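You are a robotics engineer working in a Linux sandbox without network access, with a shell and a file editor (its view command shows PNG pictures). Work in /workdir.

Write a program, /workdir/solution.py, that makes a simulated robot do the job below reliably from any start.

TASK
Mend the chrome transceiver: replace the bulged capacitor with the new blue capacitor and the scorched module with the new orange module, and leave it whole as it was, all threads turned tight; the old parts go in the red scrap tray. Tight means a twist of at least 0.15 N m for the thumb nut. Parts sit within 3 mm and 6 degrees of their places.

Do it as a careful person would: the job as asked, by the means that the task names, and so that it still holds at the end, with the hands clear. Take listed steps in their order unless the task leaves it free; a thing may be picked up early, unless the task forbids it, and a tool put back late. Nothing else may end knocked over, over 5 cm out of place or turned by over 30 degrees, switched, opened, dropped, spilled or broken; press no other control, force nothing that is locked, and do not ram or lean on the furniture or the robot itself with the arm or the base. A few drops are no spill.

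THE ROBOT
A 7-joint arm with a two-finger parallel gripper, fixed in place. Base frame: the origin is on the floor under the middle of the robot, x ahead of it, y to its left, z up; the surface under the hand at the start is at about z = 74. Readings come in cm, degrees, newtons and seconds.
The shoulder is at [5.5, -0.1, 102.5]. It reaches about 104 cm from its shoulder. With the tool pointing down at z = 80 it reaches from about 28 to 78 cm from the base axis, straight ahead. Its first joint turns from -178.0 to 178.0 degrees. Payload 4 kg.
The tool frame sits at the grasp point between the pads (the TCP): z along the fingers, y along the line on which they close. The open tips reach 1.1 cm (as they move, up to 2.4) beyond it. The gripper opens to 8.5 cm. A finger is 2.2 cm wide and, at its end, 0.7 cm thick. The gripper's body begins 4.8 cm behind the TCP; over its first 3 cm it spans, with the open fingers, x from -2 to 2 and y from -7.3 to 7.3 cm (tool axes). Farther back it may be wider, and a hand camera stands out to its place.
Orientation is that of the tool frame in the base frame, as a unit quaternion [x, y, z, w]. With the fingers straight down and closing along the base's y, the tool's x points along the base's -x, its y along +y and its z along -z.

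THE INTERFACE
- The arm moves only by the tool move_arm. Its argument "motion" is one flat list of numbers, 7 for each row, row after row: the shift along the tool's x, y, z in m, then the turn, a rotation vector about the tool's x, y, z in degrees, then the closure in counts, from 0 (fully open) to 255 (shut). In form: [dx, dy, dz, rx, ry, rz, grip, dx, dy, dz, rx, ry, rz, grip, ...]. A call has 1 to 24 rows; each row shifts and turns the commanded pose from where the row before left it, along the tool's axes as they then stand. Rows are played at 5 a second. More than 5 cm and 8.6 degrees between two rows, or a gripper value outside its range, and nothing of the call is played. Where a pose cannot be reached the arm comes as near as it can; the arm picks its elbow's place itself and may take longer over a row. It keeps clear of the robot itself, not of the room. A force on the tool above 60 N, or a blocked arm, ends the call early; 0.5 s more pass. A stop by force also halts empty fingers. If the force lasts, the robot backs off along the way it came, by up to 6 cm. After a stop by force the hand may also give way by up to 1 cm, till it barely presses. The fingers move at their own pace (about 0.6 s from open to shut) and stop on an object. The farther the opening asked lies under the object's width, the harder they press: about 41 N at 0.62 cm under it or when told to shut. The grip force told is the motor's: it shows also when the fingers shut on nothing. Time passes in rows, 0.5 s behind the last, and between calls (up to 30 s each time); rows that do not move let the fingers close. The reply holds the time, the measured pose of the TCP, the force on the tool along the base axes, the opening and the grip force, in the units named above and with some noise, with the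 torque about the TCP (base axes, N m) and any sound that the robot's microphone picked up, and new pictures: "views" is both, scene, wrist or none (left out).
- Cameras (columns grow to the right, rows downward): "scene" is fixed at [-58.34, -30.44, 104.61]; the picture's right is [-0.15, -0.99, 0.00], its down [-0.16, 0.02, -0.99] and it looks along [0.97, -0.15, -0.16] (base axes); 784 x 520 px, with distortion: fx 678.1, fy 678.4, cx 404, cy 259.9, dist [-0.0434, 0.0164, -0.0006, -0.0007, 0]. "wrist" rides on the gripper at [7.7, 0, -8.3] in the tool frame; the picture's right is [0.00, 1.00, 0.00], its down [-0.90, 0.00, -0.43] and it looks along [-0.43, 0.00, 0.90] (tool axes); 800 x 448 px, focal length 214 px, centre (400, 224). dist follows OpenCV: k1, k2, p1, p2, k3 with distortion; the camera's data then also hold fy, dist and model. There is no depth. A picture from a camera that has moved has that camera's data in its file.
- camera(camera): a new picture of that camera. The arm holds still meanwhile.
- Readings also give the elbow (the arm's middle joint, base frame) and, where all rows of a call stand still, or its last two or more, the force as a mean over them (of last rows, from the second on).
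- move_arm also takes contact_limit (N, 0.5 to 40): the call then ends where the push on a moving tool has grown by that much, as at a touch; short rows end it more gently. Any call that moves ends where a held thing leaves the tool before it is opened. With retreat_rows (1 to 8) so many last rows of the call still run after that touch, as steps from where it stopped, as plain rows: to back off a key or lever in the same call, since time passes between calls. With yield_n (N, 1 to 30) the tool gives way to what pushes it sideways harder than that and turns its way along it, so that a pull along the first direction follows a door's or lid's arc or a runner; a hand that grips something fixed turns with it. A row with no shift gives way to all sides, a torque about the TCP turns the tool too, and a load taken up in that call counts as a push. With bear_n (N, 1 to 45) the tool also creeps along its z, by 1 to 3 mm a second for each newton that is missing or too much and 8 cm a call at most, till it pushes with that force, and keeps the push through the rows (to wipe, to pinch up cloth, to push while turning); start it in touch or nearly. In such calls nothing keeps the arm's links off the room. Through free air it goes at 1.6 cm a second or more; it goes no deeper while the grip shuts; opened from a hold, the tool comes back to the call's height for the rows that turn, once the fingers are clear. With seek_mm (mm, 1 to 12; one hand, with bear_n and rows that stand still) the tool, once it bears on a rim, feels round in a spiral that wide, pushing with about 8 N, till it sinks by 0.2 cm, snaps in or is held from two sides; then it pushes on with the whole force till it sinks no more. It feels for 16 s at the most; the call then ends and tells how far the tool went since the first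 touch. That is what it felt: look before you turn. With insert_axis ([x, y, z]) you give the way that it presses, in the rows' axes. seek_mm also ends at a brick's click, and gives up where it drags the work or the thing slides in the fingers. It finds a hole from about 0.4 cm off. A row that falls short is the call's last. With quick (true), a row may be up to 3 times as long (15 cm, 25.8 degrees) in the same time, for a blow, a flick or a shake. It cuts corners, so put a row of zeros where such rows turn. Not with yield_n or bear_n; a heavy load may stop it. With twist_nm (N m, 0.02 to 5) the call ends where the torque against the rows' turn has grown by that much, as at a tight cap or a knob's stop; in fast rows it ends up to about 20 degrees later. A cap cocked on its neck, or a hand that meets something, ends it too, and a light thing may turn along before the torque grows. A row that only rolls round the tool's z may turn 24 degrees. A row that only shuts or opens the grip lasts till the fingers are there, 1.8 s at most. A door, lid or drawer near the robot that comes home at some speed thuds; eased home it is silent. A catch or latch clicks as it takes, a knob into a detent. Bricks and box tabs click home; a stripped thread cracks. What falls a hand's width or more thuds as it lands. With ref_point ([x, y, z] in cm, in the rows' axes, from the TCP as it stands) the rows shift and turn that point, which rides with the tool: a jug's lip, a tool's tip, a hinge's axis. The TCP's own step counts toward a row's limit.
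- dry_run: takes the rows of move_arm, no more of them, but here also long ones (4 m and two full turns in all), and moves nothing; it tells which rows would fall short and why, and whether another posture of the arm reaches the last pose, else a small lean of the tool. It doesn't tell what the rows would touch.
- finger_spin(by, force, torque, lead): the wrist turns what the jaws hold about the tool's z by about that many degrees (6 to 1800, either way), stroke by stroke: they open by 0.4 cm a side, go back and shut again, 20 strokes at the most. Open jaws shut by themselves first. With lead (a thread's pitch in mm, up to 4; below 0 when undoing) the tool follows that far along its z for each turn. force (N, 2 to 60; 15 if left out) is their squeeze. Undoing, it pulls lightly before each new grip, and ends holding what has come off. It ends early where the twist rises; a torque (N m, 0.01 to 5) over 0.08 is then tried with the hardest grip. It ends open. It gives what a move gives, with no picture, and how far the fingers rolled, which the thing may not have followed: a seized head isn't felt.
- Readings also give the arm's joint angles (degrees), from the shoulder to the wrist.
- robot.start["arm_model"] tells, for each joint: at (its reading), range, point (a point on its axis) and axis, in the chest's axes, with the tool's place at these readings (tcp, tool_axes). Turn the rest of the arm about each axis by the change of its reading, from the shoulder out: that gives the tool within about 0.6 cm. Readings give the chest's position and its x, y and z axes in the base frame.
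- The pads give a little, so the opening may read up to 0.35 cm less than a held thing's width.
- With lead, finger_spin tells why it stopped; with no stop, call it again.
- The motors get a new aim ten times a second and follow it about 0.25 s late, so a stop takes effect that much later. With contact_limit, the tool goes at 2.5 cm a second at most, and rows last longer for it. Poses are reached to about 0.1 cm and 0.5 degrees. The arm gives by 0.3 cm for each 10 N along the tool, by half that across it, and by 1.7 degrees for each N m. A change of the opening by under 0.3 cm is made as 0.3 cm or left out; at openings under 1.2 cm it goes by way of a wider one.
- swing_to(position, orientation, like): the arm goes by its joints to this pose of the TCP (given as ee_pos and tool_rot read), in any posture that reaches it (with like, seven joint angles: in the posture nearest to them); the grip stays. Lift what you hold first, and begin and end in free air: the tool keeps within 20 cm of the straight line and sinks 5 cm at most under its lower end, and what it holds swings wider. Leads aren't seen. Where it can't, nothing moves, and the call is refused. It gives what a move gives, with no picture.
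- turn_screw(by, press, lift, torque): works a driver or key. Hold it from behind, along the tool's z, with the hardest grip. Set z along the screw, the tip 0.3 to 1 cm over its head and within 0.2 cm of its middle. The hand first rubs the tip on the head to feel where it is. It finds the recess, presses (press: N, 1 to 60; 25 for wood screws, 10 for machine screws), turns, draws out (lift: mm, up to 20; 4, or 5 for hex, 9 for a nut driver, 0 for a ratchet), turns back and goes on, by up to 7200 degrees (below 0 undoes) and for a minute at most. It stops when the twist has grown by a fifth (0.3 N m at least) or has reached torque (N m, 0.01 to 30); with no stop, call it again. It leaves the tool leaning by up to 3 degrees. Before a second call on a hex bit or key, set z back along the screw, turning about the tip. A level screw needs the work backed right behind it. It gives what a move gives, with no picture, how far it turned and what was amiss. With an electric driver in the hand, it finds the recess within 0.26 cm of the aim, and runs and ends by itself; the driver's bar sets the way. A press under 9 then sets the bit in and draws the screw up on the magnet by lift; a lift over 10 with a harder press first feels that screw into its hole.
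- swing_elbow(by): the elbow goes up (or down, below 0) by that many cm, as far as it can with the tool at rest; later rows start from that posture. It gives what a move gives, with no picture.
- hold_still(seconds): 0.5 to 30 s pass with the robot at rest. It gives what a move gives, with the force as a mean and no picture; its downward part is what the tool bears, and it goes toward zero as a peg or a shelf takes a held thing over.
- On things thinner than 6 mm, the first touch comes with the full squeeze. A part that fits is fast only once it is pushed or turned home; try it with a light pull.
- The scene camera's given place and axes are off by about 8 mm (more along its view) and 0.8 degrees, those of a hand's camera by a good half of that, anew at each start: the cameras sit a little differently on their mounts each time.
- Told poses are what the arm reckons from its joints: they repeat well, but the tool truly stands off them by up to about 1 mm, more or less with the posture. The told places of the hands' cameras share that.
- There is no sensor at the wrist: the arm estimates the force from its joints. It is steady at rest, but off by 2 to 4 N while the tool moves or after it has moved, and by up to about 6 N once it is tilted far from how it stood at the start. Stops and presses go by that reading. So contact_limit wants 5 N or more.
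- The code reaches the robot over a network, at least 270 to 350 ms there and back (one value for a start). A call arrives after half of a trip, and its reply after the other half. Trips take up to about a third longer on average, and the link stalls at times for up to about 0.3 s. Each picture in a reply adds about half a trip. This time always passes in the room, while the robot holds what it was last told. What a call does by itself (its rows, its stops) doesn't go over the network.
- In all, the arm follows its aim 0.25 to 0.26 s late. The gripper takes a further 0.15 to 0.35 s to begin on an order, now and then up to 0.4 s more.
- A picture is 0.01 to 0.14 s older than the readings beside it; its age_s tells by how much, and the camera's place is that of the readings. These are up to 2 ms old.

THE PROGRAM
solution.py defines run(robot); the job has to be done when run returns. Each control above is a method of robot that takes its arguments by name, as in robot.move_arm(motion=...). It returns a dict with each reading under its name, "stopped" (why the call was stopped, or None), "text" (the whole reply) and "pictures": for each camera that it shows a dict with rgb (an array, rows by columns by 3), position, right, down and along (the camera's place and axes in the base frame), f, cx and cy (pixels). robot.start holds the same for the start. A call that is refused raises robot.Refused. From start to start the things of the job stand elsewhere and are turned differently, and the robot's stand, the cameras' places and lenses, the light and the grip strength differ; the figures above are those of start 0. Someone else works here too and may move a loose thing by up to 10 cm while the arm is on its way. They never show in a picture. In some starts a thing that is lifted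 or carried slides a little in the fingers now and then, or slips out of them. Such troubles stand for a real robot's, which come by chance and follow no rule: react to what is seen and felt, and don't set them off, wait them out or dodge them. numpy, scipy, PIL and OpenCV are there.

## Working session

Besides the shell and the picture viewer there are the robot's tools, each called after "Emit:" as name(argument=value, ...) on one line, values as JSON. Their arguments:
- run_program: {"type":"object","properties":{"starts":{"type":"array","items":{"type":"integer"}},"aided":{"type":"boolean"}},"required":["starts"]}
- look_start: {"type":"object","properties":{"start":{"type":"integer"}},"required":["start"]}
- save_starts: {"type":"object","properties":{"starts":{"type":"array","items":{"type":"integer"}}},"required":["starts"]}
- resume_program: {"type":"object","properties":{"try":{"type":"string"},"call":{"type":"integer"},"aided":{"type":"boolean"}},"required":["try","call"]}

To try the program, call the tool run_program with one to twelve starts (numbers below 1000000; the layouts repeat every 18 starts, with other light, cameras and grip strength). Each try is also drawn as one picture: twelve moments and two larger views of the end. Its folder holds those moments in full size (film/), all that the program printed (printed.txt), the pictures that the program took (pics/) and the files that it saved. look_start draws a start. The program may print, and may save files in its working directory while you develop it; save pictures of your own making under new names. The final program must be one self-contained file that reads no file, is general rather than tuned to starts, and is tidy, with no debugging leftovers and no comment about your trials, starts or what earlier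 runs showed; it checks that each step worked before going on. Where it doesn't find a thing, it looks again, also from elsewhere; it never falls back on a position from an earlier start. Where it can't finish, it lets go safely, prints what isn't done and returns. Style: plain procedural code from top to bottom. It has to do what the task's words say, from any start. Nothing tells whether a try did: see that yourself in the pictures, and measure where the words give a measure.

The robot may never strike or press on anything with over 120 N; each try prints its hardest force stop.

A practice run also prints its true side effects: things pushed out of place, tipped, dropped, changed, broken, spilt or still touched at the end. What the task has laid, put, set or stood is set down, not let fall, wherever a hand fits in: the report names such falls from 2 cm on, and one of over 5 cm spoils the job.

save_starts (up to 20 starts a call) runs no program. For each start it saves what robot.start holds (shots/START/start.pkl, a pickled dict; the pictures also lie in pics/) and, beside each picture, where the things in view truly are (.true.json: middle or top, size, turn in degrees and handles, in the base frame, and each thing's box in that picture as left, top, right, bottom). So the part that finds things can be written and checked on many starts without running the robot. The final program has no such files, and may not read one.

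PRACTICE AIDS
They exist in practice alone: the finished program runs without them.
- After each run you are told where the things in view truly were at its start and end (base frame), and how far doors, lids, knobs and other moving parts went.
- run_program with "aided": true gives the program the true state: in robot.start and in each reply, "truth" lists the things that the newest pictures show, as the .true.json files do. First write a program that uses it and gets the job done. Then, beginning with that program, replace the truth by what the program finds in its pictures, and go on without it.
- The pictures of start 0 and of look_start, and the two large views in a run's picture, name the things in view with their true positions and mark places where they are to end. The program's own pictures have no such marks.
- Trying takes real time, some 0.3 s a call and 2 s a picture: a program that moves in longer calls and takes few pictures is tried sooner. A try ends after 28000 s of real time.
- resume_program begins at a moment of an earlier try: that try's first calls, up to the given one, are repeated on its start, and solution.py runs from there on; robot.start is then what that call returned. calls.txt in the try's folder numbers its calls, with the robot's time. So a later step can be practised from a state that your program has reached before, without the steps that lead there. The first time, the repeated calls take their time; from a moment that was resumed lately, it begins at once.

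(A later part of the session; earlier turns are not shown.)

```bash
cd /workdir/src; cat c_see.py
```

```text
# ---------------------------------------------------------------- pictures

# What a thing shows of itself: the tone of its pixels and its convex pieces. Of a chrome thing only
# the top counts, since its sides mirror the bench.
LOOKS = {
    "cover": ("thing", [rectangle(21.5, 16.4, 1.4)]),
    "fallen cover": ("grey", [rectangle(21.5, 16.4, 1.4)]),
    "far cover": ("dim", [rectangle(21.5, 16.4, 1.4)]),
    "chassis": ("green", [rectangle(20.4, 15.75, 6.0)]),
    "nut": ("grey", [circle(2.7, 1.8, 2.5)]),
    "tipped nut": ("grey", [circle(2.7, NUT_NECK[1], 2.5), circle(NUT_NECK[0], 0, NUT_NECK[1])]),
    "speaker": ("grey", [rectangle(6.0, 4.4, 0.2, 1.5), rectangle(10.2, 2.2, 0.2)]),
    "tipped speaker": ("grey", [rectangle(6.0, 4.4, 0.2, 1.6), rectangle(10.2, 2.2, 0, 0.2)]),
    "can": ("grey", [rectangle(4.9, 4.1, 3.1)]),
    "can on end": ("grey", [rectangle(0, 4.1, 0, 3.1) - (2.45, 0, 0)]),
    "can on side": ("grey", [rectangle(4.9, 0, 0, 3.1) + (0, 2.05, 0)]),
    "new capacitor": ("grey", [circle(1.45, 2.4)]),
    "tipped capacitor": ("blue", [circle(1.8, PINS, 2.35)]),
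    "old capacitor": ("dull", [circle(1.8, 0, 2.6)]),
    "new module": ("orange", [rectangle(3.0, 2.0, PINS, 2.4)]),
    "old module": ("dull", [rectangle(3.0, 2.0, PINS, 2.4)]),
    "tray": ("red", [rectangle(*TRAY[:2], TRAY[2])]),
    "block": ("wood", [rectangle(*BLOCK[:2], 0, BLOCK[2])]),
}


def ways_to_rest(name):
    """The ways in which a thing may come to rest: (its looks, its pose on the level z = 0, the turns to try)."""
    on_end, on_side, inverted, half_turn = pose(tilt=90), pose(roll=90), pose(tilt=180), range(0, 180, 6)
    ways = [("nut" if name in NUTS else name, pose(), [0] if is_round(name) else half_turn)]
    if name in NUTS:
        ways += [("tipped nut", inverted, [0])]
        ways += [("tipped nut", turn, [yaw - 15, yaw, yaw + 15]) for turn in (on_end, pose(tilt=63)) for yaw in range(0, 360, 45)]
    elif name == "new capacitor":
        ways += [("tipped capacitor", on_end, half_turn), ("tipped capacitor", inverted, [0])]
    elif name == "old capacitor":
        ways += [(name, on_end, half_turn)]
    elif name.endswith("module"):
        ways += [(name, on_end, half_turn), (name, on_side, half_turn)]
    elif name == "can":
        ways += [("can on end", on_end, half_turn), ("can on side", on_side, half_turn)]
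    elif name == "speaker":
        ways += [("tipped speaker", turn, half_turn) for turn in (on_side, pose(yaw=180) @ on_side)]
    return [(kind, resting(name, turn), yaws) for kind, turn, yaws in ways]


def view_of(reply):
    """The hand camera's picture in a reply, with what is needed to measure in it."""
    picture = reply["pictures"]["wrist"]
    told = np.eye(4)
    told[:3] = np.column_stack([picture[key] for key in ("right", "down", "along", "position")])
    return SimpleNamespace(rgb=picture["rgb"].astype(np.float32), told=told, focal=picture["f"], tones={},
                           middle=np.array([picture["cx"], picture["cy"]]) - 0.5, opening=reply["width"],
                           from_tool=inv(told) @ S.world @ tool(), aim=S.aim)


def camera_of(view):
    return inv(S.world) @ view.told @ S.mount


def pixels_of(view, points, camera=None):
    local = carried(inv(camera_of(view) if camera is None else camera), points)
    return view.focal * local[..., :2] / np.maximum(local[..., 2:], 0.5) + view.middle


def sample(image, pixels):
    pixels = np.clip(pixels, -100, 2000).astype(np.float32)
    return cv2.remap(image, pixels[..., 0], pixels[..., 1], cv2.INTER_LINEAR)


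def ramp(value, low, high):
    return np.clip((value - low) / (high - low), 0, 1)


def balance_colours(view):
    """Set the gains that give the blue bench its standard tint, whatever the light."""
    colours = cv2.blur(view.rgb, (5, 5))[::4, ::4].reshape(-1, 3) + 6
    red, green, blue = colours.T
    blueness = (blue - red) / (blue + red)
    likely = (blueness > 0.08) & (blueness < 0.3) & (blue > 1.03 * green) & (green > 50)
    if likely.sum() > 200:
        bench = colours[likely & (abs(blueness - np.percentile(blueness[likely], 65)) < 0.015)]
        S.gains = (BENCH_TINT / np.median(bench / bench[:, 1:2], axis=0)).astype(np.float32)


def tone_of(view, tone):
    """For each pixel, from 0 to 1, how well it has the named tone."""
    if not view.tones:
        red, green, blue = ((cv2.GaussianBlur(view.rgb, (0, 0), 0.8) + 6) * S.gains).transpose(2, 0, 1)
        blueness, redness = (blue - red) / (blue + red), (red - green) / (red + green)
        yellowing = (green - blue) / np.maximum(red - blue, 10)
        tones = view.tones
        tones["green"] = ramp((green - np.maximum(red, blue)) / green, 0.03, 0.18)
        tones["blue"] = ramp((blue - green) / blue, 0.27, 0.4)
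        tones["bare"] = ramp(blueness, 0.15, 0.19) * ramp((blue - green) / blue, 0.06, 0.1) * (1 - tones["blue"])
        tones["thing"] = ramp(blueness, 0.18, 0.09)
        warm = ramp(blueness, -0.08, -0.18)
        tones["grey"] = tones["thing"] * (1 - warm) * (1 - tones["green"])
        tones["red"] = ramp(redness, 0.12, 0.25) * ramp(yellowing, 0.25, 0.12)
        tones["wood"] = warm * ramp(yellowing, 0.15, 0.3)
        orange = tones["wood"] * np.maximum(ramp(redness, 0.1, 0.16), ramp(yellowing, 0.57, 0.5))
        level = np.average(blue, weights=tones["bare"] + 1e-6)
        glare = ramp(np.minimum(red, blue) / level, 1.0, 1.2)
        tones["bench"] = tones["bare"] * ramp((blue - green) / blue, 0.26, 0.22) * ramp(blue / level, 0.45, 0.6)
        tones["dim"] = tones["grey"] * (1 - 0.7 * ramp(np.minimum(red, blue) / level, 1.1, 1.35))
        tones["orange"] = np.maximum(orange, glare * cv2.dilate(orange, np.ones((25, 25))))
        tones["blue"] = np.maximum(tones["blue"], ramp((blue - green) / blue, 0.19, 0.23) * ramp((blue - green) / level, 0.25, 0.32))
        tones["dull"] = 1 - np.maximum(tones["red"], tones["bare"])
    return view.tones[tone]


def changes_between(view, earlier):
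    """For each pixel, from 0 to 1, how much it differs from an earlier view from the same place."""
    now, before = (cv2.GaussianBlur(each.rgb, (0, 0), 1.0) + 10 for each in (view, earlier))
    now *= np.median(before / now, axis=(0, 1))
    near = np.ones((3, 3))
    return ramp(np.maximum(now / cv2.dilate(before, near), cv2.erode(before, near) / now).max(axis=2), 1.1, 1.3)


def fill_hull(mask, pixels, value=0):
    cv2.fillConvexPoly(mask, cv2.convexHull(np.clip(pixels, -3000, 3000).round().astype(np.int32)), value)


def clear_of(view, boxes=()):
    """Mask of the pixels that show neither the hand nor one of the boxes."""
    mask = np.ones(view.rgb.shape[:2], np.float32)
    points = hand_points(view.opening)
    fingers, knuckles = points[:, 2] > -2, (points[:, 2] < -1) & (points[:, 2] > -7.5)
    palm = knuckles & (points[:, 2] < -4.6)
    for part in [part & (side * points[:, 1] > 0) for part in (fingers, knuckles) for side in (-1, 1)] + [palm]:
        fill_hull(mask, pixels_of(view, carried(view.from_tool, points[part]), S.mount))
    mask = cv2.erode(mask, np.ones((9, 9)), borderValue=0)
    for frame, length, width, height in boxes:
        fill_hull(mask, pixels_of(view, carried(frame, rectangle(length + 0.3, width + 0.3, 0, height))))
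    return mask


def ground_grid(corner, cell, shape, z):
    columns, rows = np.meshgrid(np.arange(shape[1]), np.arange(shape[0]))
    return np.dstack([corner[0] + cell * columns, corner[1] + cell * rows, np.full(shape, z)])


def search(view, kind, near, radius, yaws, boxes=(), tone=None):
    """Slide and turn the thing's outline over the picture. Gives how well it fits at best, and where."""
    tone = tone or LOOKS[kind][0]
    pieces = [carried(pose(*-near[:2, 3], 0) @ near, piece) for piece in LOOKS[kind][1]]
    extent = max(norm(piece[:, :2], axis=1).max() for piece in pieces)
    level = pieces[0][:, 2].max() * 0.75 + pieces[0][:, 2].min() * 0.25
    cell, border = max(extent / 36, 0.1), 0.7 + extent / 12
    half, reach = int((extent + border) / cell) + 1, int(radius / cell)
    size = 2 * (half + reach) + 1
    corner = near[:2, 3] - cell * (half + reach)
    pixels = pixels_of(view, ground_grid(corner, cell, (size, size), level))
    seen = sample(clear_of(view, boxes), pixels)
    shown = sample(tone_of(view, tone), pixels) * seen
    if S.bench is not None:
        over_bench = np.zeros_like(shown)
        fill_hull(over_bench, (S.bench - corner) / cell, 1)
        shown *= over_bench
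    best = -1.0, near
    for yaw in yaws:
        inside = np.zeros((2 * half + 1, 2 * half + 1), np.uint8)
        for piece in pieces:
            fill_hull(inside, carried(pose(yaw=yaw), piece)[:, :2] / cell + half, 1)
        around = (cv2.distanceTransform(1 - inside, cv2.DIST_L2, 3) * cell < border) & (inside == 0)
        fit = 0
        for region, sign in ((inside, 1), (around, -1)):
            weights = (region / region.sum()).astype(np.float32)
            share = cv2.matchTemplate(seen, weights, cv2.TM_CCORR)
            unseen = np.maximum(0.6 - share, 0)
            fit = fit + sign * (cv2.matchTemplate(shown, weights, cv2.TM_CCORR) + unseen * (sign < 0)) / (share + unseen)
        _, top, _, (column, row) = cv2.minMaxLoc(fit)
        if top > best[0]:
            spot = near[:2, 3] + cell * (np.array([column, row]) - reach)
            best = top, pose(*spot, 0, yaw) @ pose(*-near[:2, 3], 0) @ near
    return best


def outline_of(view, pieces, frame):
    """Points on the thing's outline as the view shows it, in the thing's frame, and the way out at each."""
    flat = [pixels_of(view, carried(frame, piece)).astype(np.float32) for piece in pieces]
    points, normals = [], []
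    for index, piece in enumerate(pieces):
        corners = cv2.convexHull(flat[index], returnPoints=False).ravel()
        for first, second in zip(corners, np.roll(corners, -1)):
            side = flat[index][second] - flat[index][first]
            count = int(np.clip(norm(side) / 3, 1, 60))
            for share in (np.arange(count) + 0.5) / count:
                points.append(piece[first] + share * (piece[second] - piece[first]))
                normals.append(np.array([side[1], -side[0]]) / max(norm(side), 1e-6))
    points, normals = np.array(points), np.array(normals)
    outside = pixels_of(view, carried(frame, points)) + normals
    free = [all(cv2.pointPolygonTest(cv2.convexHull(piece), tuple(map(float, spot)), False) < 0 for piece in flat)
            for spot in outside]
    return points[free], normals[free]


def edges_of(view, pieces, tone, frame, reach, mask):
    """Where the picture has the outline's points, up to reach pixels off. Also gives how many are in view."""
    points, normals = outline_of(view, pieces, frame)
    pixels = pixels_of(view, carried(frame, points))
    steps = np.arange(-reach - 3, reach + 3.1, 0.5)
    lines = pixels[:, None] + steps[:, None] * normals[:, None]
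    colours = sum(sample(view.rgb, lines + side * normals[:, None, ::-1] * (1, -1)) for side in (-1, 0, 1)) / 3
    if tone == "green":
        colours = colours @ [[-1], [2], [-1]]
    slope = norm(colours[:, 8:-4] - colours[:, 4:-8], axis=2)
    in_view = sample(mask, lines)
    in_view = np.minimum(in_view[:, :-12], in_view[:, 12:]) > 0.9
    tones = sample(tone_of(view, tone), lines)
    change = np.maximum(tones[:, :-12] - tones[:, 12:], 0) * in_view
    rows, at = np.arange(len(points)), np.argmax((np.sqrt(slope) * change)[:, 1:-1], axis=1) + 1
    for _ in range(3):
        at = np.clip(at + np.sign(slope[rows, at + 1] - slope[rows, at - 1]).astype(int)
                     * (np.maximum(slope[rows, at + 1], slope[rows, at - 1]) > slope[rows, at]), 1, slope.shape[1] - 2)
    before, peak, after = (slope[rows, at + k] for k in (-1, 0, 1))
    found = (change[rows, at] > 0.3) & (peak > 5) & (peak >= np.maximum(before, after))
    offsets = steps[at + 6] + 0.25 * (after - before) / np.maximum(2 * peak - before - after, 1e-6)
    edges = (pixels + offsets[:, None] * normals)[found]
    return points[found], edges, normals[found], in_view[:, in_view.shape[1] // 2].sum()


def twist(values):
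    result = pose(*values[:3])
    result[:3, :3] = Rotation.from_rotvec(values[3:], degrees=True).as_matrix()
    return result


def fit_outline(views, kind, frame, reaches=(5, 3, 2), boxes=(), rise_by=0.0, lean_by=0.0, calibrate=False):
    """Fit a thing's outline to the edges in the views. Gives its pose and the share of the outline that agrees.

    The thing slides and turns on its level; it may also be off in height by rise_by and lean by
    lean_by. With calibrate, the camera's true seat on the hand is worked out at the same time.
    """
    tone, pieces = LOOKS[kind]
    masks = [clear_of(view, boxes) for view in views]
    start, mount = frame, S.mount
    spread = np.array([5, 5, rise_by, lean_by, lean_by, 30] + calibrate * [0.5, 0.5, 0.5, 0.5, 0.5, 0.5])

    def placed(values):
        values = values * spread
        about = pose(*start[:3, 3])
        return about @ twist(values[:6]) @ inv(about) @ start, mount @ twist(values[6:]) if calibrate else mount

    def misses(values):
        thing, seat = placed(values)
        return np.concatenate([((pixels_of(view, carried(thing, points), inv(S.world) @ view.told @ seat) - edges)
                                * normals).sum(axis=1) for view, (points, edges, normals, _) in zip(views, matches)])

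    values = np.zeros(len(spread))
    for reach in reaches:
        matches = [edges_of(view, pieces, tone, frame, reach, mask) for view, mask in zip(views, masks)]
        for _ in range(4):
            miss = misses(values)
            slopes = np.column_stack([(misses(values + 1e-3 * unit) - miss) / 1e-3 for unit in np.eye(len(values))])
            weighted = slopes.T / (1 + (miss / (0.25 * reach)) ** 2) / 4
            values = values - np.linalg.solve(weighted @ slopes + np.eye(len(values)), weighted @ miss + values)
        frame, S.mount = placed(values)
    return frame, (abs(misses(values)) < 1.2).sum() / max(sum(match[3] for match in matches), 8)
```

```bash
cd /workdir/src; cat c_find.py
```

```text
# ---------------------------------------------------------------- finding things

def snap():
    return view_of(rest(views="wrist"))


def look(x, y, height, yaw=90):
    """Bring the camera over a spot of the bench, or as near as the arm gets, and take a picture."""
    spot = np.clip([x, y], *LOOKOUT)
    inward = carried(inv(S.world), S.shoulder)[:2] - spot
    for back in (0, 2, -2, 4, -4, 7, -7, 10, -10, 15, -15, 20, 25):
        for tilt in (6, 14):
            camera = hand_pose(*(spot + back * inward / norm(inward)), BENCH + height, yaw, tilt)
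            goal = camera @ pose(-7.7, 0, 8.3)
            goal = at_height(goal, max(goal[2, 3], CRUISE))
            if posture(goal) is not None:
                travel(goal)
                return snap()
    raise Mishap("a place was out of reach")


def overlook(spot):
    """Take a wide view straight down from high over a spot, the camera on the side away from the robot."""
    x, y = spot - S.shoulder[:2]
    travel(pose(*S.shoulder[:2], 0, np.degrees(np.arctan2(y, x))) @ hand_pose(np.clip(np.hypot(x, y), 40, 55), 0, BENCH + 32, 0, 25))
    return snap()


def bench_in(view):
    """The outline of the bench top as far as a view shows it."""
    grid = ground_grid(camera_of(view)[:2, 3] - 70, 1.0, (140, 140), BENCH)
    bare = sample(tone_of(view, "bench") * clear_of(view), pixels_of(view, grid)) > 0.5
    bare = cv2.morphologyEx(bare.astype(np.uint8), cv2.MORPH_OPEN, np.ones((4, 4)))
    return cv2.convexHull(grid[bare > 0][:, :2].astype(np.float32))[:, 0] if bare.any() else np.zeros((3, 2))


def lay_work_frame(cover):
    cover = S.world @ cover
    away = cover[:2, 1] @ (cover[:2, 3] - S.shoulder[:2]) > 0
    S.world, S.bench = at_height(cover, 0) @ pose(yaw=0 if away else 180), None
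    S.aim, S.chassis = tool(), pose(z=BENCH)


def find_transceiver():
    """Lay the work frame on the transceiver, and learn from its cover how the camera sits on the hand."""
    S.world, S.mount = np.eye(4), np.eye(4)
    S.aim, view, before = tool(), snap(), None
    for attempt in range(5):
        balance_colours(view)
        S.bench = bench_in(view)
        score, frame = search(view, "far cover", pose(*camera_of(view)[:2, 3], BENCH + 4.8), 55, range(0, 180, 5))
        if score > 0.42 and before is not None and gap_between(frame, before) < 8:
            break
        way, before = frame[:2, 3] - S.aim[:2, 3], frame
        view = overlook(S.aim[:2, 3] + way * (1 if score > 0.45 else min(1, 6 * attempt / norm(way))))
    else:
        raise Mishap("the transceiver is nowhere to be seen")
    lay_work_frame(frame)
    view = look(0, 0, 30)
    balance_colours(view)
    score, frame = search(view, "cover", pose(z=BENCH + 4.8), 12, range(-90, 90, 2))
    if score < 0.55:
        raise Mishap("the transceiver could not be made out")
    lay_work_frame(frame)
    views = [view, look(0, -1, 32, 20), look(0, -1, 32, 160), look(14, -2, 27), look(-14, -2, 27)]
    frame, share = fit_outline(views, "cover", pose(z=BENCH + 4.8), (12, 8, 4, 2, 2), calibrate=True)
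    if share < 0.45:
        raise Mishap("the transceiver could not be made out")
    lay_work_frame(frame)


def find_chassis():
    """Measure where the transceiver stands now, by its cover or by its open rim."""
    kind, level = ("cover", 4.8) if "cover" in S.seated else ("chassis", 0.0)
    for aside, height in ((0, 28), (0, 28), (6, 36), (-6, 36), (0, 28)):
        view = look(S.chassis[0, 3] + aside, S.chassis[1, 3], height)
        score, frame = search(view, kind, raised(S.chassis, level), 13, range(-30, 31, 2))
        if score > 0.4:
            frame, share = fit_outline([view], kind, frame, (8, 4, 2))
            moved = gap_between(frame, S.chassis)
            S.chassis = at_height(frame, BENCH)
            if share > 0.45 and moved < 2:
                S.earlier = view, places()
                return
    raise Mishap("the transceiver could not be made out")


def hiding(name):
    """The known things that could be taken for the named one."""
    boxes = [(S.chassis, *CHASSIS), (S.chassis @ pose(0, -KNOBS), *CHASSIS[:2], 4.5)]
    if "cover" in S.seated:
        boxes.append((S.chassis, CHASSIS[0] - 1, 3.0, 9.2))
    for other, frame in S.place.items():
        if other not in (name, "tray"):
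            boxes += boxes_of(other, frame)
    return boxes


def best_of(matches):
    return max(matches, key=lambda match: match[0])


def sight(view, name, spot, radius):
    """The best match of a loose thing within radius of a spot: (score, pose)."""
    boxes = hiding(name)
    return best_of(search(view, kind, pose(*spot, BENCH) @ way, radius, yaws, boxes) for kind, way, yaws in ways_to_rest(name))


def over_tray(spot):
    return "tray" in S.place and clearance(np.array([[*spot, BENCH]]), [(S.place["tray"], *TRAY)]) < -0.8


def colour_on_top(view, name, frame):
    """How much of its body's colour a new part shows on top, where it has a metal disc or a white stripe."""
    height = PARTS[name].size[2]
    if is_round(name):
        tone, strips = "blue", [np.vstack([circle(diameter, height) for diameter in (0.3, 0.7, 1.1)])]
    else:
        tone, strips = "wood", [[(x, y, height) for x in np.linspace(-0.8, 0.8, 7)] for y in np.linspace(-0.4, 0.4, 9)]
    return sample(tone_of(view, tone), pixels_of(view, carried(frame, np.array(strips)))).mean(axis=1).min()


def mark_up(name, frame, views):
    """Of the poses of a new part that have this outline, the one whose z runs to the side with the mark."""
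    if is_upright(frame) and min(colour_on_top(view, name, frame) for view in views) < 0.2:
        return frame
    choices = []
    for roll in range(0, 360, 180 if is_round(name) else 90):
        way, colour = turned_over(name, frame, pose(roll=roll)), 0.45
        if is_upright(way):
            colour = min(colour_on_top(view, name, way) for view in views)
        elif is_lying(way):
            spot, along = middle_of(name, way) + 15 * way[:3, 2], np.degrees(np.arctan2(way[1, 2], way[0, 2]))
            colour = colour_on_top(look(*spot[:2], 24, (along + 90) % 180), name, way)
        choices.append((-colour, way))
    return best_of(choices)[1]


def settle(views, name, kind, frame):
    """Fit a thing's outline on the level of the bench, unless it plainly rests on something higher."""
    boxes, spot = hiding(name), middle_of(name, frame)[:2]
    lifted, share = fit_outline(views, kind, frame, (7, 4, 2), boxes, rise_by=2)
    on_block = clearance(np.array([[*spot, BENCH]]), S.fixtures) < 0
    rise_by = lifted[2, 3] - frame[2, 3]
    if rise_by > (0.3 if on_block else 0.9):
        return lifted, share - 0.3 * (not on_block)
    return fit_outline(views, kind, raised(lifted, -rise_by), (3, 2), boxes)


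def pose_in(views, name, spot):
    """The pose of a thing near a spot, in the way of resting that fits the views best; None where none fits."""
    fits, floor = [], pose(*spot, BENCH + TRAY_FLOOR * (name != "tray" and over_tray(spot)))
    for kind, way, yaws in ways_to_rest(name):
        score, frame = best_of(search(view, kind, floor @ way, 2, yaws, hiding(name)) for view in views)
        if score > 0.5:
            frame, share = settle(views, name, kind, frame)
            if min(score, share) > 0.85:
                return frame
            if share > 0.5:
                fits.append((score + share, frame))
    return best_of(fits)[1] if fits else None


def measure(name, spot, radius=12):
    """Take two close views of a thing near a spot. Gives its pose, or None where it is not there."""
    height = 30 if name == "cover" else 24
    first = look(spot[0] - 5, spot[1], height)
    score, frame = sight(first, name, spot, radius)
    if score < 0.4:
        return None
    spot = middle_of(name, frame)[:2]
    second = look(spot[0] + 5, spot[1], height)
    if norm(camera_of(first)[:2, 3] - spot) > 8:
        first = look(spot[0] - 5, spot[1], height)
    frame = pose_in([first, second], name, spot)
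    if frame is not None and name.startswith("new"):
        return mark_up(name, frame, [first, second])
    return frame


def guesses(name):
    """Spots where a thing may be: where it was last, then what wide views of the bench suggest."""
    if name in S.place:
        spot = middle_of(name, S.place[name])[:2]
        yield spot
        yield spot - (0, 6)
    for x, y in SURVEY_SPOTS:
        score, frame = sight(look(x, y, 36), name, (x, y), 24)
        if score > 0.35:
            yield middle_of(name, frame)[:2]


def remember(name, frame):
    """Note a thing's pose: of those that look alike, the one that is nearest to the last."""
    turns = [pose(), pose(yaw=180)] + (name == "can") * [pose(tilt=180), pose(roll=180)]
    last = S.place.get(name, frame)
    S.place[name] = min((turned_over(name, frame, turn) for turn in turns), key=lambda way: norm(turn_between(way, last)))


def locate(name):
    """Find a loose thing afresh."""
    for spot in guesses(name):
        frame = measure(name, spot)
        if frame is not None:
            return remember(name, frame)
    raise Mishap(f"the {name} is nowhere to be seen")


def find_change(name):
    """The rough pose of a fallen part, by what has changed since the last look at the transceiver; or None."""
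    earlier, place = S.earlier
    travel(earlier.aim)
    view = snap()
    changed, outside = changes_between(view, earlier) * clear_of(earlier), clear_of(view, [(S.chassis, *CHASSIS)])
    view.tones = {"inside": changed * (1 - outside), "outside": changed * outside}
    regions = [("inside", raised(S.chassis, CHASSIS[2] if "cover" in S.seated else BOARD), 10),
               ("outside", pose(*S.place[name][:2, 3], BENCH), 18)]
    score, frame = best_of(search(view, kind, floor @ way, radius, yaws, boxes_of(name, place[name]), region)
                           for (region, floor, radius), (kind, way, yaws) in product(regions, ways_to_rest(name)))
    return frame if score > 0.35 else None


def find_fallen_cover():
    """The pose of the cover after a fall: flat on the bench, on top of the chassis or leaning on it."""
    (x, y), yaw = S.place["cover"][:2, 3], yaw_of(S.place["cover"])
    views = [look(x + aside, y, 34) for aside in (-8, 8)]
    boxes = [box for name, frame in S.place.items() if name not in ("cover", "tray") for box in boxes_of(name, frame)]
    fits = []
    for height, tilt in ((0, 0), (5.5, 0), (3, 17), (3, -17)):
        near = pose(x, y, BENCH + height, yaw, tilt)
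        _, frame = best_of(search(view, "fallen cover", near, 12, range(-90, 90, 5), boxes) for view in views)
        fits.append(fit_outline(views, "fallen cover", frame, (12, 8, 4, 2), boxes, rise_by=3, lean_by=15)[::-1])
    share, frame = best_of(fits)
    if share < 0.3:
        raise Mishap("the cover is nowhere to be seen")
    return frame


def map_bench(views):
    """Map the bare bench top, and take its outline: nothing is looked for beyond that."""
    grid = ground_grid(MAP_CORNER, MAP_CELL, MAP_SHAPE, BENCH)
    bare = np.zeros(MAP_SHAPE, np.uint8)
    for view in views:
        bare |= sample(tone_of(view, "bare") * clear_of(view, hiding("tray")), pixels_of(view, grid)) > 0.5
    S.bare = cv2.medianBlur(bare, 3)
    wide = cv2.morphologyEx(S.bare, cv2.MORPH_OPEN, np.ones((11, 11)), borderValue=0)
    points = grid[cv2.erode(wide, np.ones((3, 3))) > 0][:, :2]
    S.bench = cv2.convexHull(np.vstack([points, points * (1, 0) + (0, BEHIND + 6.5)]).astype(np.float32))[:, 0]


def survey():
    """Map the bench, and find the tray, the new parts and the wooden blocks on it."""
    views = [look(x, y, 36) for x, y in SURVEY_SPOTS]
    map_bench(views)
    for name in ("tray", "new module", "new capacitor"):
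        score, frame = best_of(sight(view, name, spot, 24) for view, spot in zip(views, SURVEY_SPOTS))
        if score > 0.45:
            S.place[name] = frame
            for box, length, width, _ in boxes_of(name, frame):
                corners = carried(box, rectangle(length + 1.5, width + 1.5, 0))
                fill_hull(S.bare, (corners[:, :2] - MAP_CORNER) / MAP_CELL, 1)
    S.fixtures.clear()
    for view, spot in zip(views, SURVEY_SPOTS):
        for _ in range(2):
            boxes = hiding("block") + S.fixtures
            score, frame = search(view, "block", pose(*spot, BENCH), 22, range(0, 180, 6), boxes)
            if score > 0.6:
                S.fixtures.append((fit_outline(views, "block", frame, boxes=boxes)[0], *BLOCK))
    locate("tray")
    locate("new module")
    find_chassis()
```

```bash
cd /workdir/src; cat d_plan.py
```

```text
# ---------------------------------------------------------------- room for the hand and the parts

def hand_points(opening):
    """Points on the outside of the hand, in the tool frame."""
    half = opening / 2
    tip = np.interp(opening, [3, 4, 6, FULL_OPENING], [2.4, 2.26, 1.9, 1.1])
    slabs = [(-1.1, 1.1, (half, half + 0.7), tip), (-1.9, 1.9, (half + 1, half + 2, half + 3), -2.2),
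             (-1.9, 1.9, (half + 4,), -4.5), (-2, 2, (6.9,), -7), (-2, 2, (0, 2, 4.3), -4.8)]
    slabs += [(-1.1, 1.1, (half, half + 0.7, half + 1.35), z) for z in (tip - 0.5, 0.5, -0.6, -1.7)]
    slabs += [(-5.4, 0, (0, 1.6), z) for z in (-8.3, -12)] + [(6, 9.6, (0, 1.4), z) for z in (-8, -11.6)]
    slabs += [(-3.7, 3.7, (0, 3), z) for z in (-10, -14, -19, -24)] + [(0, 8, (0, 4.5), -13.7)]
    return np.array([(x, side * y, z) for back, front, ys, z in slabs
                     for x in np.linspace(back, front, 5) for y in ys for side in (-1, 1)])


def walls_of(frame, length, width, height, wall):
    return ([(frame @ pose(side * (length - wall) / 2), wall, width, height) for side in (-1, 1)]
            + [(frame @ pose(0, side * (width - wall) / 2), length, wall, height) for side in (-1, 1)])


def boxes_of(name, frame):
    """A loose thing as upright boxes: (pose, length, width, height)."""
    if name == "tray":
        return walls_of(frame, *TRAY, 0.6)
    if is_upright(frame):
        return [(frame, *PARTS[name].size)] + ([(frame, *HANDLE)] if name == "cover" else [])
    level = pose(yaw=yaw_of(frame))
    points = carried(inv(level) @ frame, solid_of(name))
    low, high = points.min(axis=0), points.max(axis=0)
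    return [(level @ pose(*(low + high)[:2] / 2, low[2]), *(high - low))]


def obstacles(leave_out=None):
    """All that the hand must keep clear of, as boxes."""
    boxes = [(S.chassis @ pose(0, -(CHASSIS[1] + KNOBS) / 2), CHASSIS[0] - 3, KNOBS, 4.5), *S.fixtures]
    boxes += [(S.chassis @ pose(PARTS[name].seat[0]), 1.4, 1.4, 7.4) for name in NUTS]
    if "cover" in S.seated:
        boxes.append((S.chassis, *CHASSIS))
    else:
        boxes += walls_of(S.chassis, *OPEN_CHASSIS, 0.4) + [(S.chassis, *OPEN_CHASSIS[:2], BOARD)]
        boxes += [(at_height(seat_of("speaker"), BENCH) @ pose(side * 4.1), 1.0, 1.0, 5.0) for side in (-1, 1)]
        boxes += [(seat_of("can"), 4.9, 4.1, 0.5), (seat_of("new capacitor"), 2.2, 2.2, 0.5)]
    for name, frame in places().items():
        if name != leave_out:
            boxes += boxes_of(name, frame)
    return boxes


def clearance(points, boxes):
    """The least distance from the points to the boxes, each taken as standing on the bench."""
    least = np.inf
    for frame, length, width, height in boxes:
        local = carried(inv(frame), points)
        out = np.column_stack([abs(local[:, 0]) - length / 2, abs(local[:, 1]) - width / 2, local[:, 2] - height])
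        least = min(least, (norm(np.maximum(out, 0), axis=1) + np.minimum(out.max(axis=1), 0)).min())
    return least


def hand_room(goal, opening, boxes):
    """How much room the hand has at goal; below zero it would touch something or can't get there."""
    if posture(goal) is None or posture(at_height(goal, CRUISE)) is None:
        return -9.0
    points = carried(goal, hand_points(opening))
    behind = (BEHIND + BEHIND_SLOPE * (points[:, 2] - BENCH) - points[:, 1]).min()
    return min(clearance(points, boxes), behind, 5 * (points[:, 2].min() - BENCH))


def upright_grasps(name, frame):
    """Grasps of a standing part. That of no cost is the one for putting it in."""
    part = PARTS[name]
    turns = range(0, 360, 15 if is_round(name) else 90 if name.endswith(("module", "can")) else 180)
    offsets = [(0, 0)] if is_round(name) else product((0, 0.8, -0.8), (0, 0.5))
    for (aside, higher), turn, tilt in product(offsets, turns, (0, -12, 12, -24, 24, -36, 36)):
        crosswise = not is_round(name) and turn % 180 == 90
        goal = frame @ pose(yaw=turn) @ hand_pose(aside, 0, part.hold - 1.4 + higher, 0, tilt) @ pose(z=-1.4)
        cost = abs(tilt) / 150 + (abs(aside) + higher) / 8 + 0.01 * crosswise
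        yield Grasp(goal, part.size[0] if crosswise else part.pinch, cost and cost + 0.4, pose())


def tip_pose(x, lift, yaw, tilt):
    """The tool with the middle of its fingertips at x, and their lower corners at the height lift."""
    return hand_pose(x, 0, lift + 1.1 * np.sin(np.radians(abs(tilt))), yaw, tilt) @ pose(z=-FINGERTIP)


def plain_grasps(name, frame):
    """Grasps by which a part is moved just as it lies."""
    box, length, width, height = boxes_of(name, frame)[0]
    turns = range(0, 360, 30 if is_round(name) and not is_lying(frame) else 90)
    shifts = (0, 1, -1) if length > 4 else (0,)
    for turn, tilt, shift, lift in product(turns, (0, -20, 20), shifts, np.arange(0.25, height - 0.7, 0.3)):
        across = length if turn % 180 == 90 else width
        rolls_out = is_round(name) and is_lying(frame) and turn % 180 == 0 and lift > width / 2 - 0.3
        if across < 6 and not rolls_out:
            cost = 0.9 + abs(tilt) / 200 + abs(shift) / 10 + abs(height - 1.8 - lift) / 2 + 0.3 * (across > min(length, width))
            yield Grasp(box @ pose(yaw=turn) @ tip_pose(shift, lift, 0, tilt), across, cost, resting(name, frame))


def righting_grasps(name, frame):
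    """Slanting grasps that leave room to set a tipped part down a quarter turn nearer to upright."""
    box, length, width, height = boxes_of(name, frame)[0]
    for turn in range(0, 360, 30 if is_round(name) and not is_lying(frame) else 90):
        side = box @ pose(yaw=turn)
        if is_lying(frame) and side[:3, 0] @ frame[:3, 2] > -0.5:
            continue
        along, across = (width, length) if turn % 180 == 90 else (length, width)
        after = pose() if is_lying(frame) else resting(name, pose(tilt=90) @ inv(side) @ frame)
        for (yaw, tilt), lift in product(((180, -28), (180, -35), (180, -42), (0, 45)), (0.25, 0.5)):
            x = min(along / 2, 1.2) - 0.35 - 1.1 * np.cos(np.radians(tilt))
            cost = 0.2 + abs(abs(tilt) - 38) / 100 + lift / 2 + tilt / 900
            yield Grasp(side @ tip_pose(x, lift + max(height - 3, 0), yaw, tilt), across, cost, after)


def toppling_grasps(name, frame):
    """Grasps by which a flat part on its edge is set down leaning so far that it sinks onto its foot."""
    leaning = resting(name, pose(roll=45 * np.sign(frame[2, 1])))
    return [grasp._replace(cost=grasp.cost - 0.7, way=leaning) for grasp in plain_grasps(name, frame)]


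def grasps_of(name, frame):
    if is_upright(frame):
        return list(upright_grasps(name, frame))
    if name == "speaker":
        return toppling_grasps(name, frame)
    return [*plain_grasps(name, frame), *([] if name.startswith("old") else righting_grasps(name, frame))]


def best_grasp(name, grasps, play_rooms=(1.2, 0.6)):
    """The grasp with the most room and its opening; across the last one if it can be, which sets a part straight."""
    boxes, choices = obstacles(name), []
    for grasp, play_room in product(grasps, play_rooms):
        room = hand_room(grasp.goal, grasp.width + play_room, boxes)
        if room > -0.1:
            as_before = abs(grasp.goal[:3, 1] @ S.pinched_along.get(name, np.zeros(3)))
            merit = min(room, 0.8) + 0.1 * play_room - grasp.cost - 0.15 * as_before - abs(posture(grasp.goal)[6]) / 2000
            choices.append((merit, grasp, grasp.width + play_room))
    if not choices:
        raise Mishap(f"the hand has no room to take the {name}")
    return best_of(choices)[1:]


def room_map(boxes):
    """For each cell of the bench map, how far it is from the nearest box or anything else but bare bench."""
    free = S.bare.astype(np.uint8)
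    for frame, length, width, _ in boxes + [(S.place["tray"], *TRAY), (S.chassis, *CHASSIS)]:
        fill_hull(free, (carried(frame, rectangle(length, width, 0))[:, :2] - MAP_CORNER) / MAP_CELL)
    return cv2.distanceTransform(np.pad(free, 1), cv2.DIST_L2, 5)[1:-1, 1:-1] * MAP_CELL


def footprint(name, z=0.0):
    length, width, _ = PARTS[name].size
    return np.array([(x * length / 2, y * width / 2, z) for x in np.linspace(-1, 1, 7) for y in np.linspace(-1, 1, 7)])


def free_spot(name, grasp, opening, way):
    """Where a part that sits in the hand as grasp tells can rest in that way, with room to take it again."""
    width = PARTS[name].size[1]
    kept = [box for other, frame in S.kept_for.items() if other != name for box in boxes_of(other, frame)]
    for margin, boxes in ((1.0, obstacles(name) + kept), (0.4, obstacles(name) + kept), (0.4, obstacles(name))):
        rooms = room_map(boxes)
        rows, columns = np.nonzero(rooms[::2, ::2] > width / 2 + margin - 0.5)
        spots = MAP_CORNER + 2 * MAP_CELL * np.column_stack([columns, rows])
        options = []
        for yaw in range(0, 360, 90 if name in ("cover", "speaker", "can") else 30):
            cells = (spots[:, None] + carried(pose(yaw=yaw), footprint(name))[:, :2] - MAP_CORNER) / MAP_CELL
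            cells = np.clip(cells.round().astype(int), 0, np.array(rooms.shape[::-1]) - 1)
            room = rooms[cells[..., 1], cells[..., 0]].min(axis=1)
            turn = norm(turn_between(S.aim, pose(yaw=yaw) @ way @ inv(grasp)))
            merit = np.minimum(room, 3.0) - 0.05 * norm(spots - S.chassis[:2, 3], axis=1) - turn / 150
            options += [(merit[index], *spots[index], yaw) for index in np.nonzero(room > margin)[0]]
        for _, x, y, yaw in sorted(options, reverse=True):
            frame = pose(x, y, BENCH, yaw) @ way
            if x < LOOKOUT[0][0] + 4 or hand_room(frame @ inv(grasp), opening, boxes) < margin:
                continue
            if any(cost <= (0 if is_upright(way) else 0.5) and hand_room(goal, pinch + 1.2, boxes) > margin
                   for goal, pinch, cost, _ in grasps_of(name, frame)):
                return frame
    raise Stuck(f"there is no free place for the {name}")


def tray_spot(name):
    """Where in the tray to stand the held part, clear of the rim and of what is there."""
    boxes, best = obstacles(), (-np.inf, None)
    body = np.vstack([footprint(name), footprint(name, PARTS[name].size[2])])
    for tilt, x, y, yaw in product((0, 12, -12, 24, -24), np.arange(-3.5, 3.6), (-1.5, 0, 1.5), range(0, 360, 30)):
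        frame = S.place["tray"] @ pose(x, y, TRAY_FLOOR + abs(tilt) / 45, yaw, tilt) @ S.way
        goal = frame @ inv(S.grasp)
        ease = 0.05 * abs(x) - abs(tilt) / 40 - norm(turn_between(S.aim, goal)) / 600
        if ease + 1.2 > best[0]:
            room = min(clearance(carried(frame, body), boxes), hand_room(goal, S.held_width + 0.8, boxes), 1.2)
            if room > 0.2:
                best = best_of([best, (ease + room, frame)])
    if best[1] is None:
        raise Mishap("the tray is out of reach")
    return best[1]


def in_tray(name):
    return over_tray(middle_of(name, S.place[name])[:2])
```

```bash
cd /workdir/src; cat e_job.py
```

```text
# ---------------------------------------------------------------- taking and putting parts

def approach(goal, opening, feel_from=3.5, short_by=0.25):
    """Bring the open fingers down round a part."""
    open_to(opening)
    travel(at_height(goal, CRUISE))
    move(at_height(goal, min(goal[2, 3] + feel_from, CRUISE)))
    if lower(goal, 0.0, step=0.4) > short_by:
        raise Mishap("the fingers came down on something")


def grip(name, frame, width):
    """Shut the fingers on the part that rests at frame. Its width is a number, or the least and the most."""
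    found = shut()
    if not np.min(width) - 0.35 < found < np.max(width) + 0.35:
        open_to(found + 1.0)
        raise Mishap(f"the fingers did not get the {name}")
    if is_round(name) and is_upright(frame):
        frame = pose(*frame[:3, 3], yaw_of(tool()) + 180)
    S.held, S.held_width, S.grasp, S.way = name, found, inv(tool()) @ frame, pose()
    S.place.pop(name, None)
    S.seated.discard(name)


def let_go(play_room=1.0):
    """Open the fingers and go up; a finger that lies under the part is drawn out first."""
    S.pinched_along[S.held] = S.aim[:3, 1]
    open_to(S.held_width + play_room)
    if abs(S.aim[2, 1]) > 0.5:
        move(S.aim @ pose(z=-3), step=0.4)
    rise()


def seat_grasp(name):
    return seat_of(name) @ hand_pose(0, 0, PARTS[name].hold, 0)


def take_out(name):
    """Lift a part from its seat in the transceiver."""
    find_chassis()
    part = PARTS[name]
    approach(seat_grasp(name), part.pinch + 1.0)
    grip(name, seat_of(name), part.pinch)
    move(raised(S.aim, part.lead_in + 0.6), step=0.3)
    rise()


def feel_top(top):
    """Feel with the shut fingertips for the top of what is under the hand. Gives how far over top it lies."""
    goal = at_height(S.aim, top + FINGERTIP)
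    shut()
    move(raised(goal, 1.8))
    height = lower(raised(goal, -0.6), 0.6 + 0.2) - 0.6
    rise()
    return height


def check_can():
    """The can looks the same from above either way up, so feel whether it is open on top."""
    frame = S.place["can"]
    travel(hand_pose(*frame[:2, 3], CRUISE, yaw_of(frame) % 180))
    if feel_top(frame[2, 3] + PARTS["can"].size[2]) < -0.4:
        S.place["can"] = turned_over("can", frame, pose(roll=180))


def take_up(name):
    """Pick a part from the bench. Tells whether it now sits in the hand as it must for putting it in."""
    find_chassis()
    locate(name)
    if name == "can" and name in S.tumbled and is_upright(S.place[name]):
        check_can()
    frame = S.place[name]
    grasp, opening = best_grasp(name, grasps_of(name, frame))
    approach(grasp.goal, opening)
    grip(name, frame, grasp.width)
    S.way = grasp.way
    rise()
    return grasp.cost == 0


def fish_out(name, frame):
    """Pick up a fallen part whose pose is only roughly known, and see that nothing fixed comes with it."""
    if name == "cover":
        grasps = [Grasp(frame @ hand_pose(0, 0, PARTS[name].hold, yaw), PARTS[name].pinch, 0, pose()) for yaw in (0, 180)]
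    else:
        grasps = plain_grasps(name, frame)
    grasp, opening = best_grasp(name, grasps, (3.0, 2.0, 1.2, 0.6))
    S.pinched_along[name] = grasp.goal[:3, 1]
    approach(grasp.goal, min(opening, FULL_OPENING), feel_from=8, short_by=1.2)
    grip(name, raised(frame, tool()[2, 3] - grasp.goal[2, 3]), (min(PARTS[name].size), opening))
    S.way, start = grasp.way, S.aim
    if not move(raised(start, 3), step=0.2, contact_limit=7):
        move(start, step=0.2, contact_limit=7)
        S.place[name] = frame
        let_go()
        raise Mishap(f"the {name} is caught")
    rise()


def recover(name):
    """Find a part that has fallen, and take it in hand unless it can be measured where it lies."""
    if name == "cover":
        return fish_out(name, find_fallen_cover())
    rough = find_change(name)
    if rough is None:
        try:
            return locate(name)
        except Mishap:
            return fish_out(name, S.earlier[1][name])
    spot = middle_of(name, rough)[:2]
    frame = measure(name, spot, 3) if clearance(np.array([[*spot, BENCH]]), [(S.chassis, *CHASSIS)]) > 0 else None
    return fish_out(name, rough) if frame is None else remember(name, frame)


def set_down(name, frame, slack=1.2):
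    """Stand the held part at frame, feeling for what is under it."""
    goal = frame @ inv(S.grasp)
    travel(at_height(goal, CRUISE))
    move(raised(goal, 3.5))
    if lower(raised(goal, -0.8), 0.8 + slack) > 0.8 + slack:
        S.fixtures.append(boxes_of(name, frame)[0])
        raise Mishap(f"something is in the way of the {name}")
    S.place[name] = frame
    let_go()


def park(name):
    """Set the held part down on a free piece of the bench."""
    set_down(name, free_spot(name, S.grasp, S.held_width + 1.0, S.way))
    S.kept_for.pop(name, None)


def over_seat(name):
    """The tool pose that puts the held part into its seat, the way round that suits the arm."""
    for turn in (0, 180):
        goal = seat_of(name) @ pose(yaw=turn) @ inv(S.grasp)
        if posture(at_height(goal, CRUISE), FULL_STRETCH) is not None:
            return goal
    raise Mishap(f"the seat of the {name} is out of reach")


def touch_seat(name, goal):
    """Bring the held part down towards goal till it touches. Gives the height that is left."""
    move(raised(goal, PARTS[name].lead_in + 1.0))
    left = lower(raised(goal, -0.6), 0.6 + PARTS[name].rests) - 0.6
    if left < -0.4:
        raise Mishap(f"the seat of the {name} is not where it was")
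    return left


def insert(name):
    """Lower the held part into its seat, feeling round for it where the part stops short."""
    goal, rests = over_seat(name), PARTS[name].rests
    travel(at_height(goal, CRUISE))
    for shift in AIMS:
        if touch_seat(name, goal @ pose(*shift)) < rests:
            return
        feel_in(9)
        if tool()[2, 3] - goal[2, 3] < rests + SLIDE:
            return
        move(raised(S.aim, 1.0), step=0.3)
    raise Mishap(f"the {name} does not go in")


def snap_in(name):
    """Push the held part into its socket till it is heard to snap home."""
    goal, S.snapped = over_seat(name), False
    travel(at_height(goal, CRUISE))
    for shift in AIMS[:2]:
        touch_seat(name, goal @ pose(*shift))
        for _ in range(3):
            if S.snapped or not feel_in(22):
                break
        if S.snapped:
            return
        move(raised(S.aim, 1.0), step=0.3)
    raise Mishap(f"the {name} does not snap in")


def sits_home(name):
    """Feel whether the part under the hand is all the way down in its seat."""
    return abs(feel_top(seat_of(name)[2, 3] + (HANDLE if name == "cover" else PARTS[name].size)[2])) < 0.3


def spin(by, torque, lead):
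    S.held = None
    text = note(S.robot.finger_spin(by=by, torque=torque, lead=lead, force=20))["text"]
    S.aim = tool()
    S.grip = int(round(254 * (1 - S.reply["width"] / FULL_OPENING)))
    return text


def unscrew(name):
    """Turn a nut off its stud and lift it."""
    part = PARTS[name]
    for rounds in range(6):
        find_chassis()
        approach(raised(seat_grasp(name), min(0.2 * rounds, 0.4)), part.pinch + 1.3)
        if "come off" in spin(-900, 1.0, -PITCH):
            grip(name, at_height(seat_of(name), S.aim[2, 3] - part.hold), part.pinch)
            rise()
            return
    raise Mishap(f"the {name} does not come off")


def screw_down(name):
    """Turn the nut that is between the fingers down till the twist has risen. Tells whether it did."""
    for rounds in range(5):
        if rounds:
            find_chassis()
            approach(raised(seat_grasp(name), max(0.4 - 0.2 * rounds, 0)), PARTS[name].pinch + 1.3)
        tight = "rose to the torque" in spin(900, TIGHT, PITCH)
        rise()
        if tight:
            return True
    return False


# ---------------------------------------------------------------- the job

def persist(step, *arguments):
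    """Do a step, and begin it afresh after a mishap."""
    for _ in range(7):
        try:
            rise()
            if S.fallen:
                recover(S.fallen)
                S.fallen = None
            return step(*arguments)
        except Mishap as mishap:
            print(f"{mishap}: trying again")
    raise Stuck("a step failed again and again: " + " ".join([step.__name__, *arguments]))


def keep_room():
    """Set room aside on the bench for the large parts."""
    for name in ("cover", "speaker", "can"):
        S.kept_for[name] = free_spot(name, inv(seat_grasp(name)) @ seat_of(name), PARTS[name].pinch + 1.0, pose())


def stand_up(name):
    """See that a part stands upright on the bench."""
    for _ in range(6):
        if S.held != name:
            locate(name)
            if is_upright(S.place[name]):
                return
            take_up(name)
        park(name)
    raise Mishap(f"the {name} does not stand")


def lay_aside(name):
    """Move a part from the transceiver to the bench."""
    if name in S.seated:
        unscrew(name) if name in NUTS else take_out(name)
    if S.held == name:
        park(name)
    locate(name)


def discard(name):
    """Move an old part from its socket into the scrap tray."""
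    locate("tray")
    fell, S.tumbled = name in S.tumbled, S.tumbled - {name}
    if name in S.seated:
        take_out(name)
    elif S.held != name and (fell or not in_tray(name)):
        take_up(name)
    if S.held == name:
        set_down(name, tray_spot(name))
    locate("tray")
    if not in_tray(name):
        locate(name)
    if not in_tray(name):
        raise Mishap(f"the {name} is not in the tray")
    S.done.add(name)


def fetch(name):
    """Get a part into the hand with a fresh, straight grip, by way of a free place where it is hard to take."""
    if name in S.seated:
        unscrew(name) if name in NUTS else take_out(name)
    for _ in range(8):
        if S.held == name:
            park(name)
        if take_up(name):
            return
    raise Mishap(f"the {name} cannot be taken straight")


def install(name):
    """Fit a part from the bench into the transceiver, and check that it is home."""
    fetch(name)
    snap_in(name) if name in LATCHED else insert(name)
    S.seated.add(name)
    if name not in NUTS:
        let_go(0.8)
    elif not screw_down(name):
        raise Mishap(f"the {name} does not get tight")
    if name not in LATCHED and not sits_home(name):
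        raise Mishap(f"the {name} is not home")
    S.done.add(name)


def mend():
    persist(find_transceiver)
    persist(survey)
    keep_room()
    persist(stand_up, "new capacitor")
    for name in (*NUTS, "cover", "speaker", "can"):
        persist(lay_aside, name)
    for kind in ("capacitor", "module"):
        persist(discard, "old " + kind)
        persist(install, "new " + kind)
    for name in ("can", "speaker", "cover", *NUTS):
        persist(install, name)


def withdraw():
    """Set down what is still in the hand, and move the hand clear."""
    if S.held:
        try:
            park(S.held)
        except (Mishap, Stuck):
            if S.held:
                lower(at_height(S.aim, BENCH + FINGERTIP), np.inf)
                let_go()
    rise(CRUISE + 4)


def run(robot):
    S.robot, S.reply = robot, robot.start
    S.world, S.mount, S.gains = np.eye(4), np.eye(4), np.ones(3, np.float32)
    S.shoulder = np.array(robot.start["chest position"]) + robot.start["arm_model"]["point"][1]
    S.aim, S.grip, S.held, S.fallen, S.snapped = tool(), 0, None, None, False
    S.place, S.kept_for, S.pinched_along, S.fixtures, S.tumbled, S.done = {}, {}, {}, [], set(), set()
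    S.seated = {name for name in PARTS if not name.startswith("new")}
    try:
        mend()
    except Stuck as trouble:
        print("Giving up:", trouble)
    try:
        withdraw()
    except Mishap as mishap:
        print(mishap)
    for name in PARTS:
        if name not in S.done:
            print(f"Not done: the {name} is not", "in the scrap tray" if name.startswith("old") else "fitted and checked")
```

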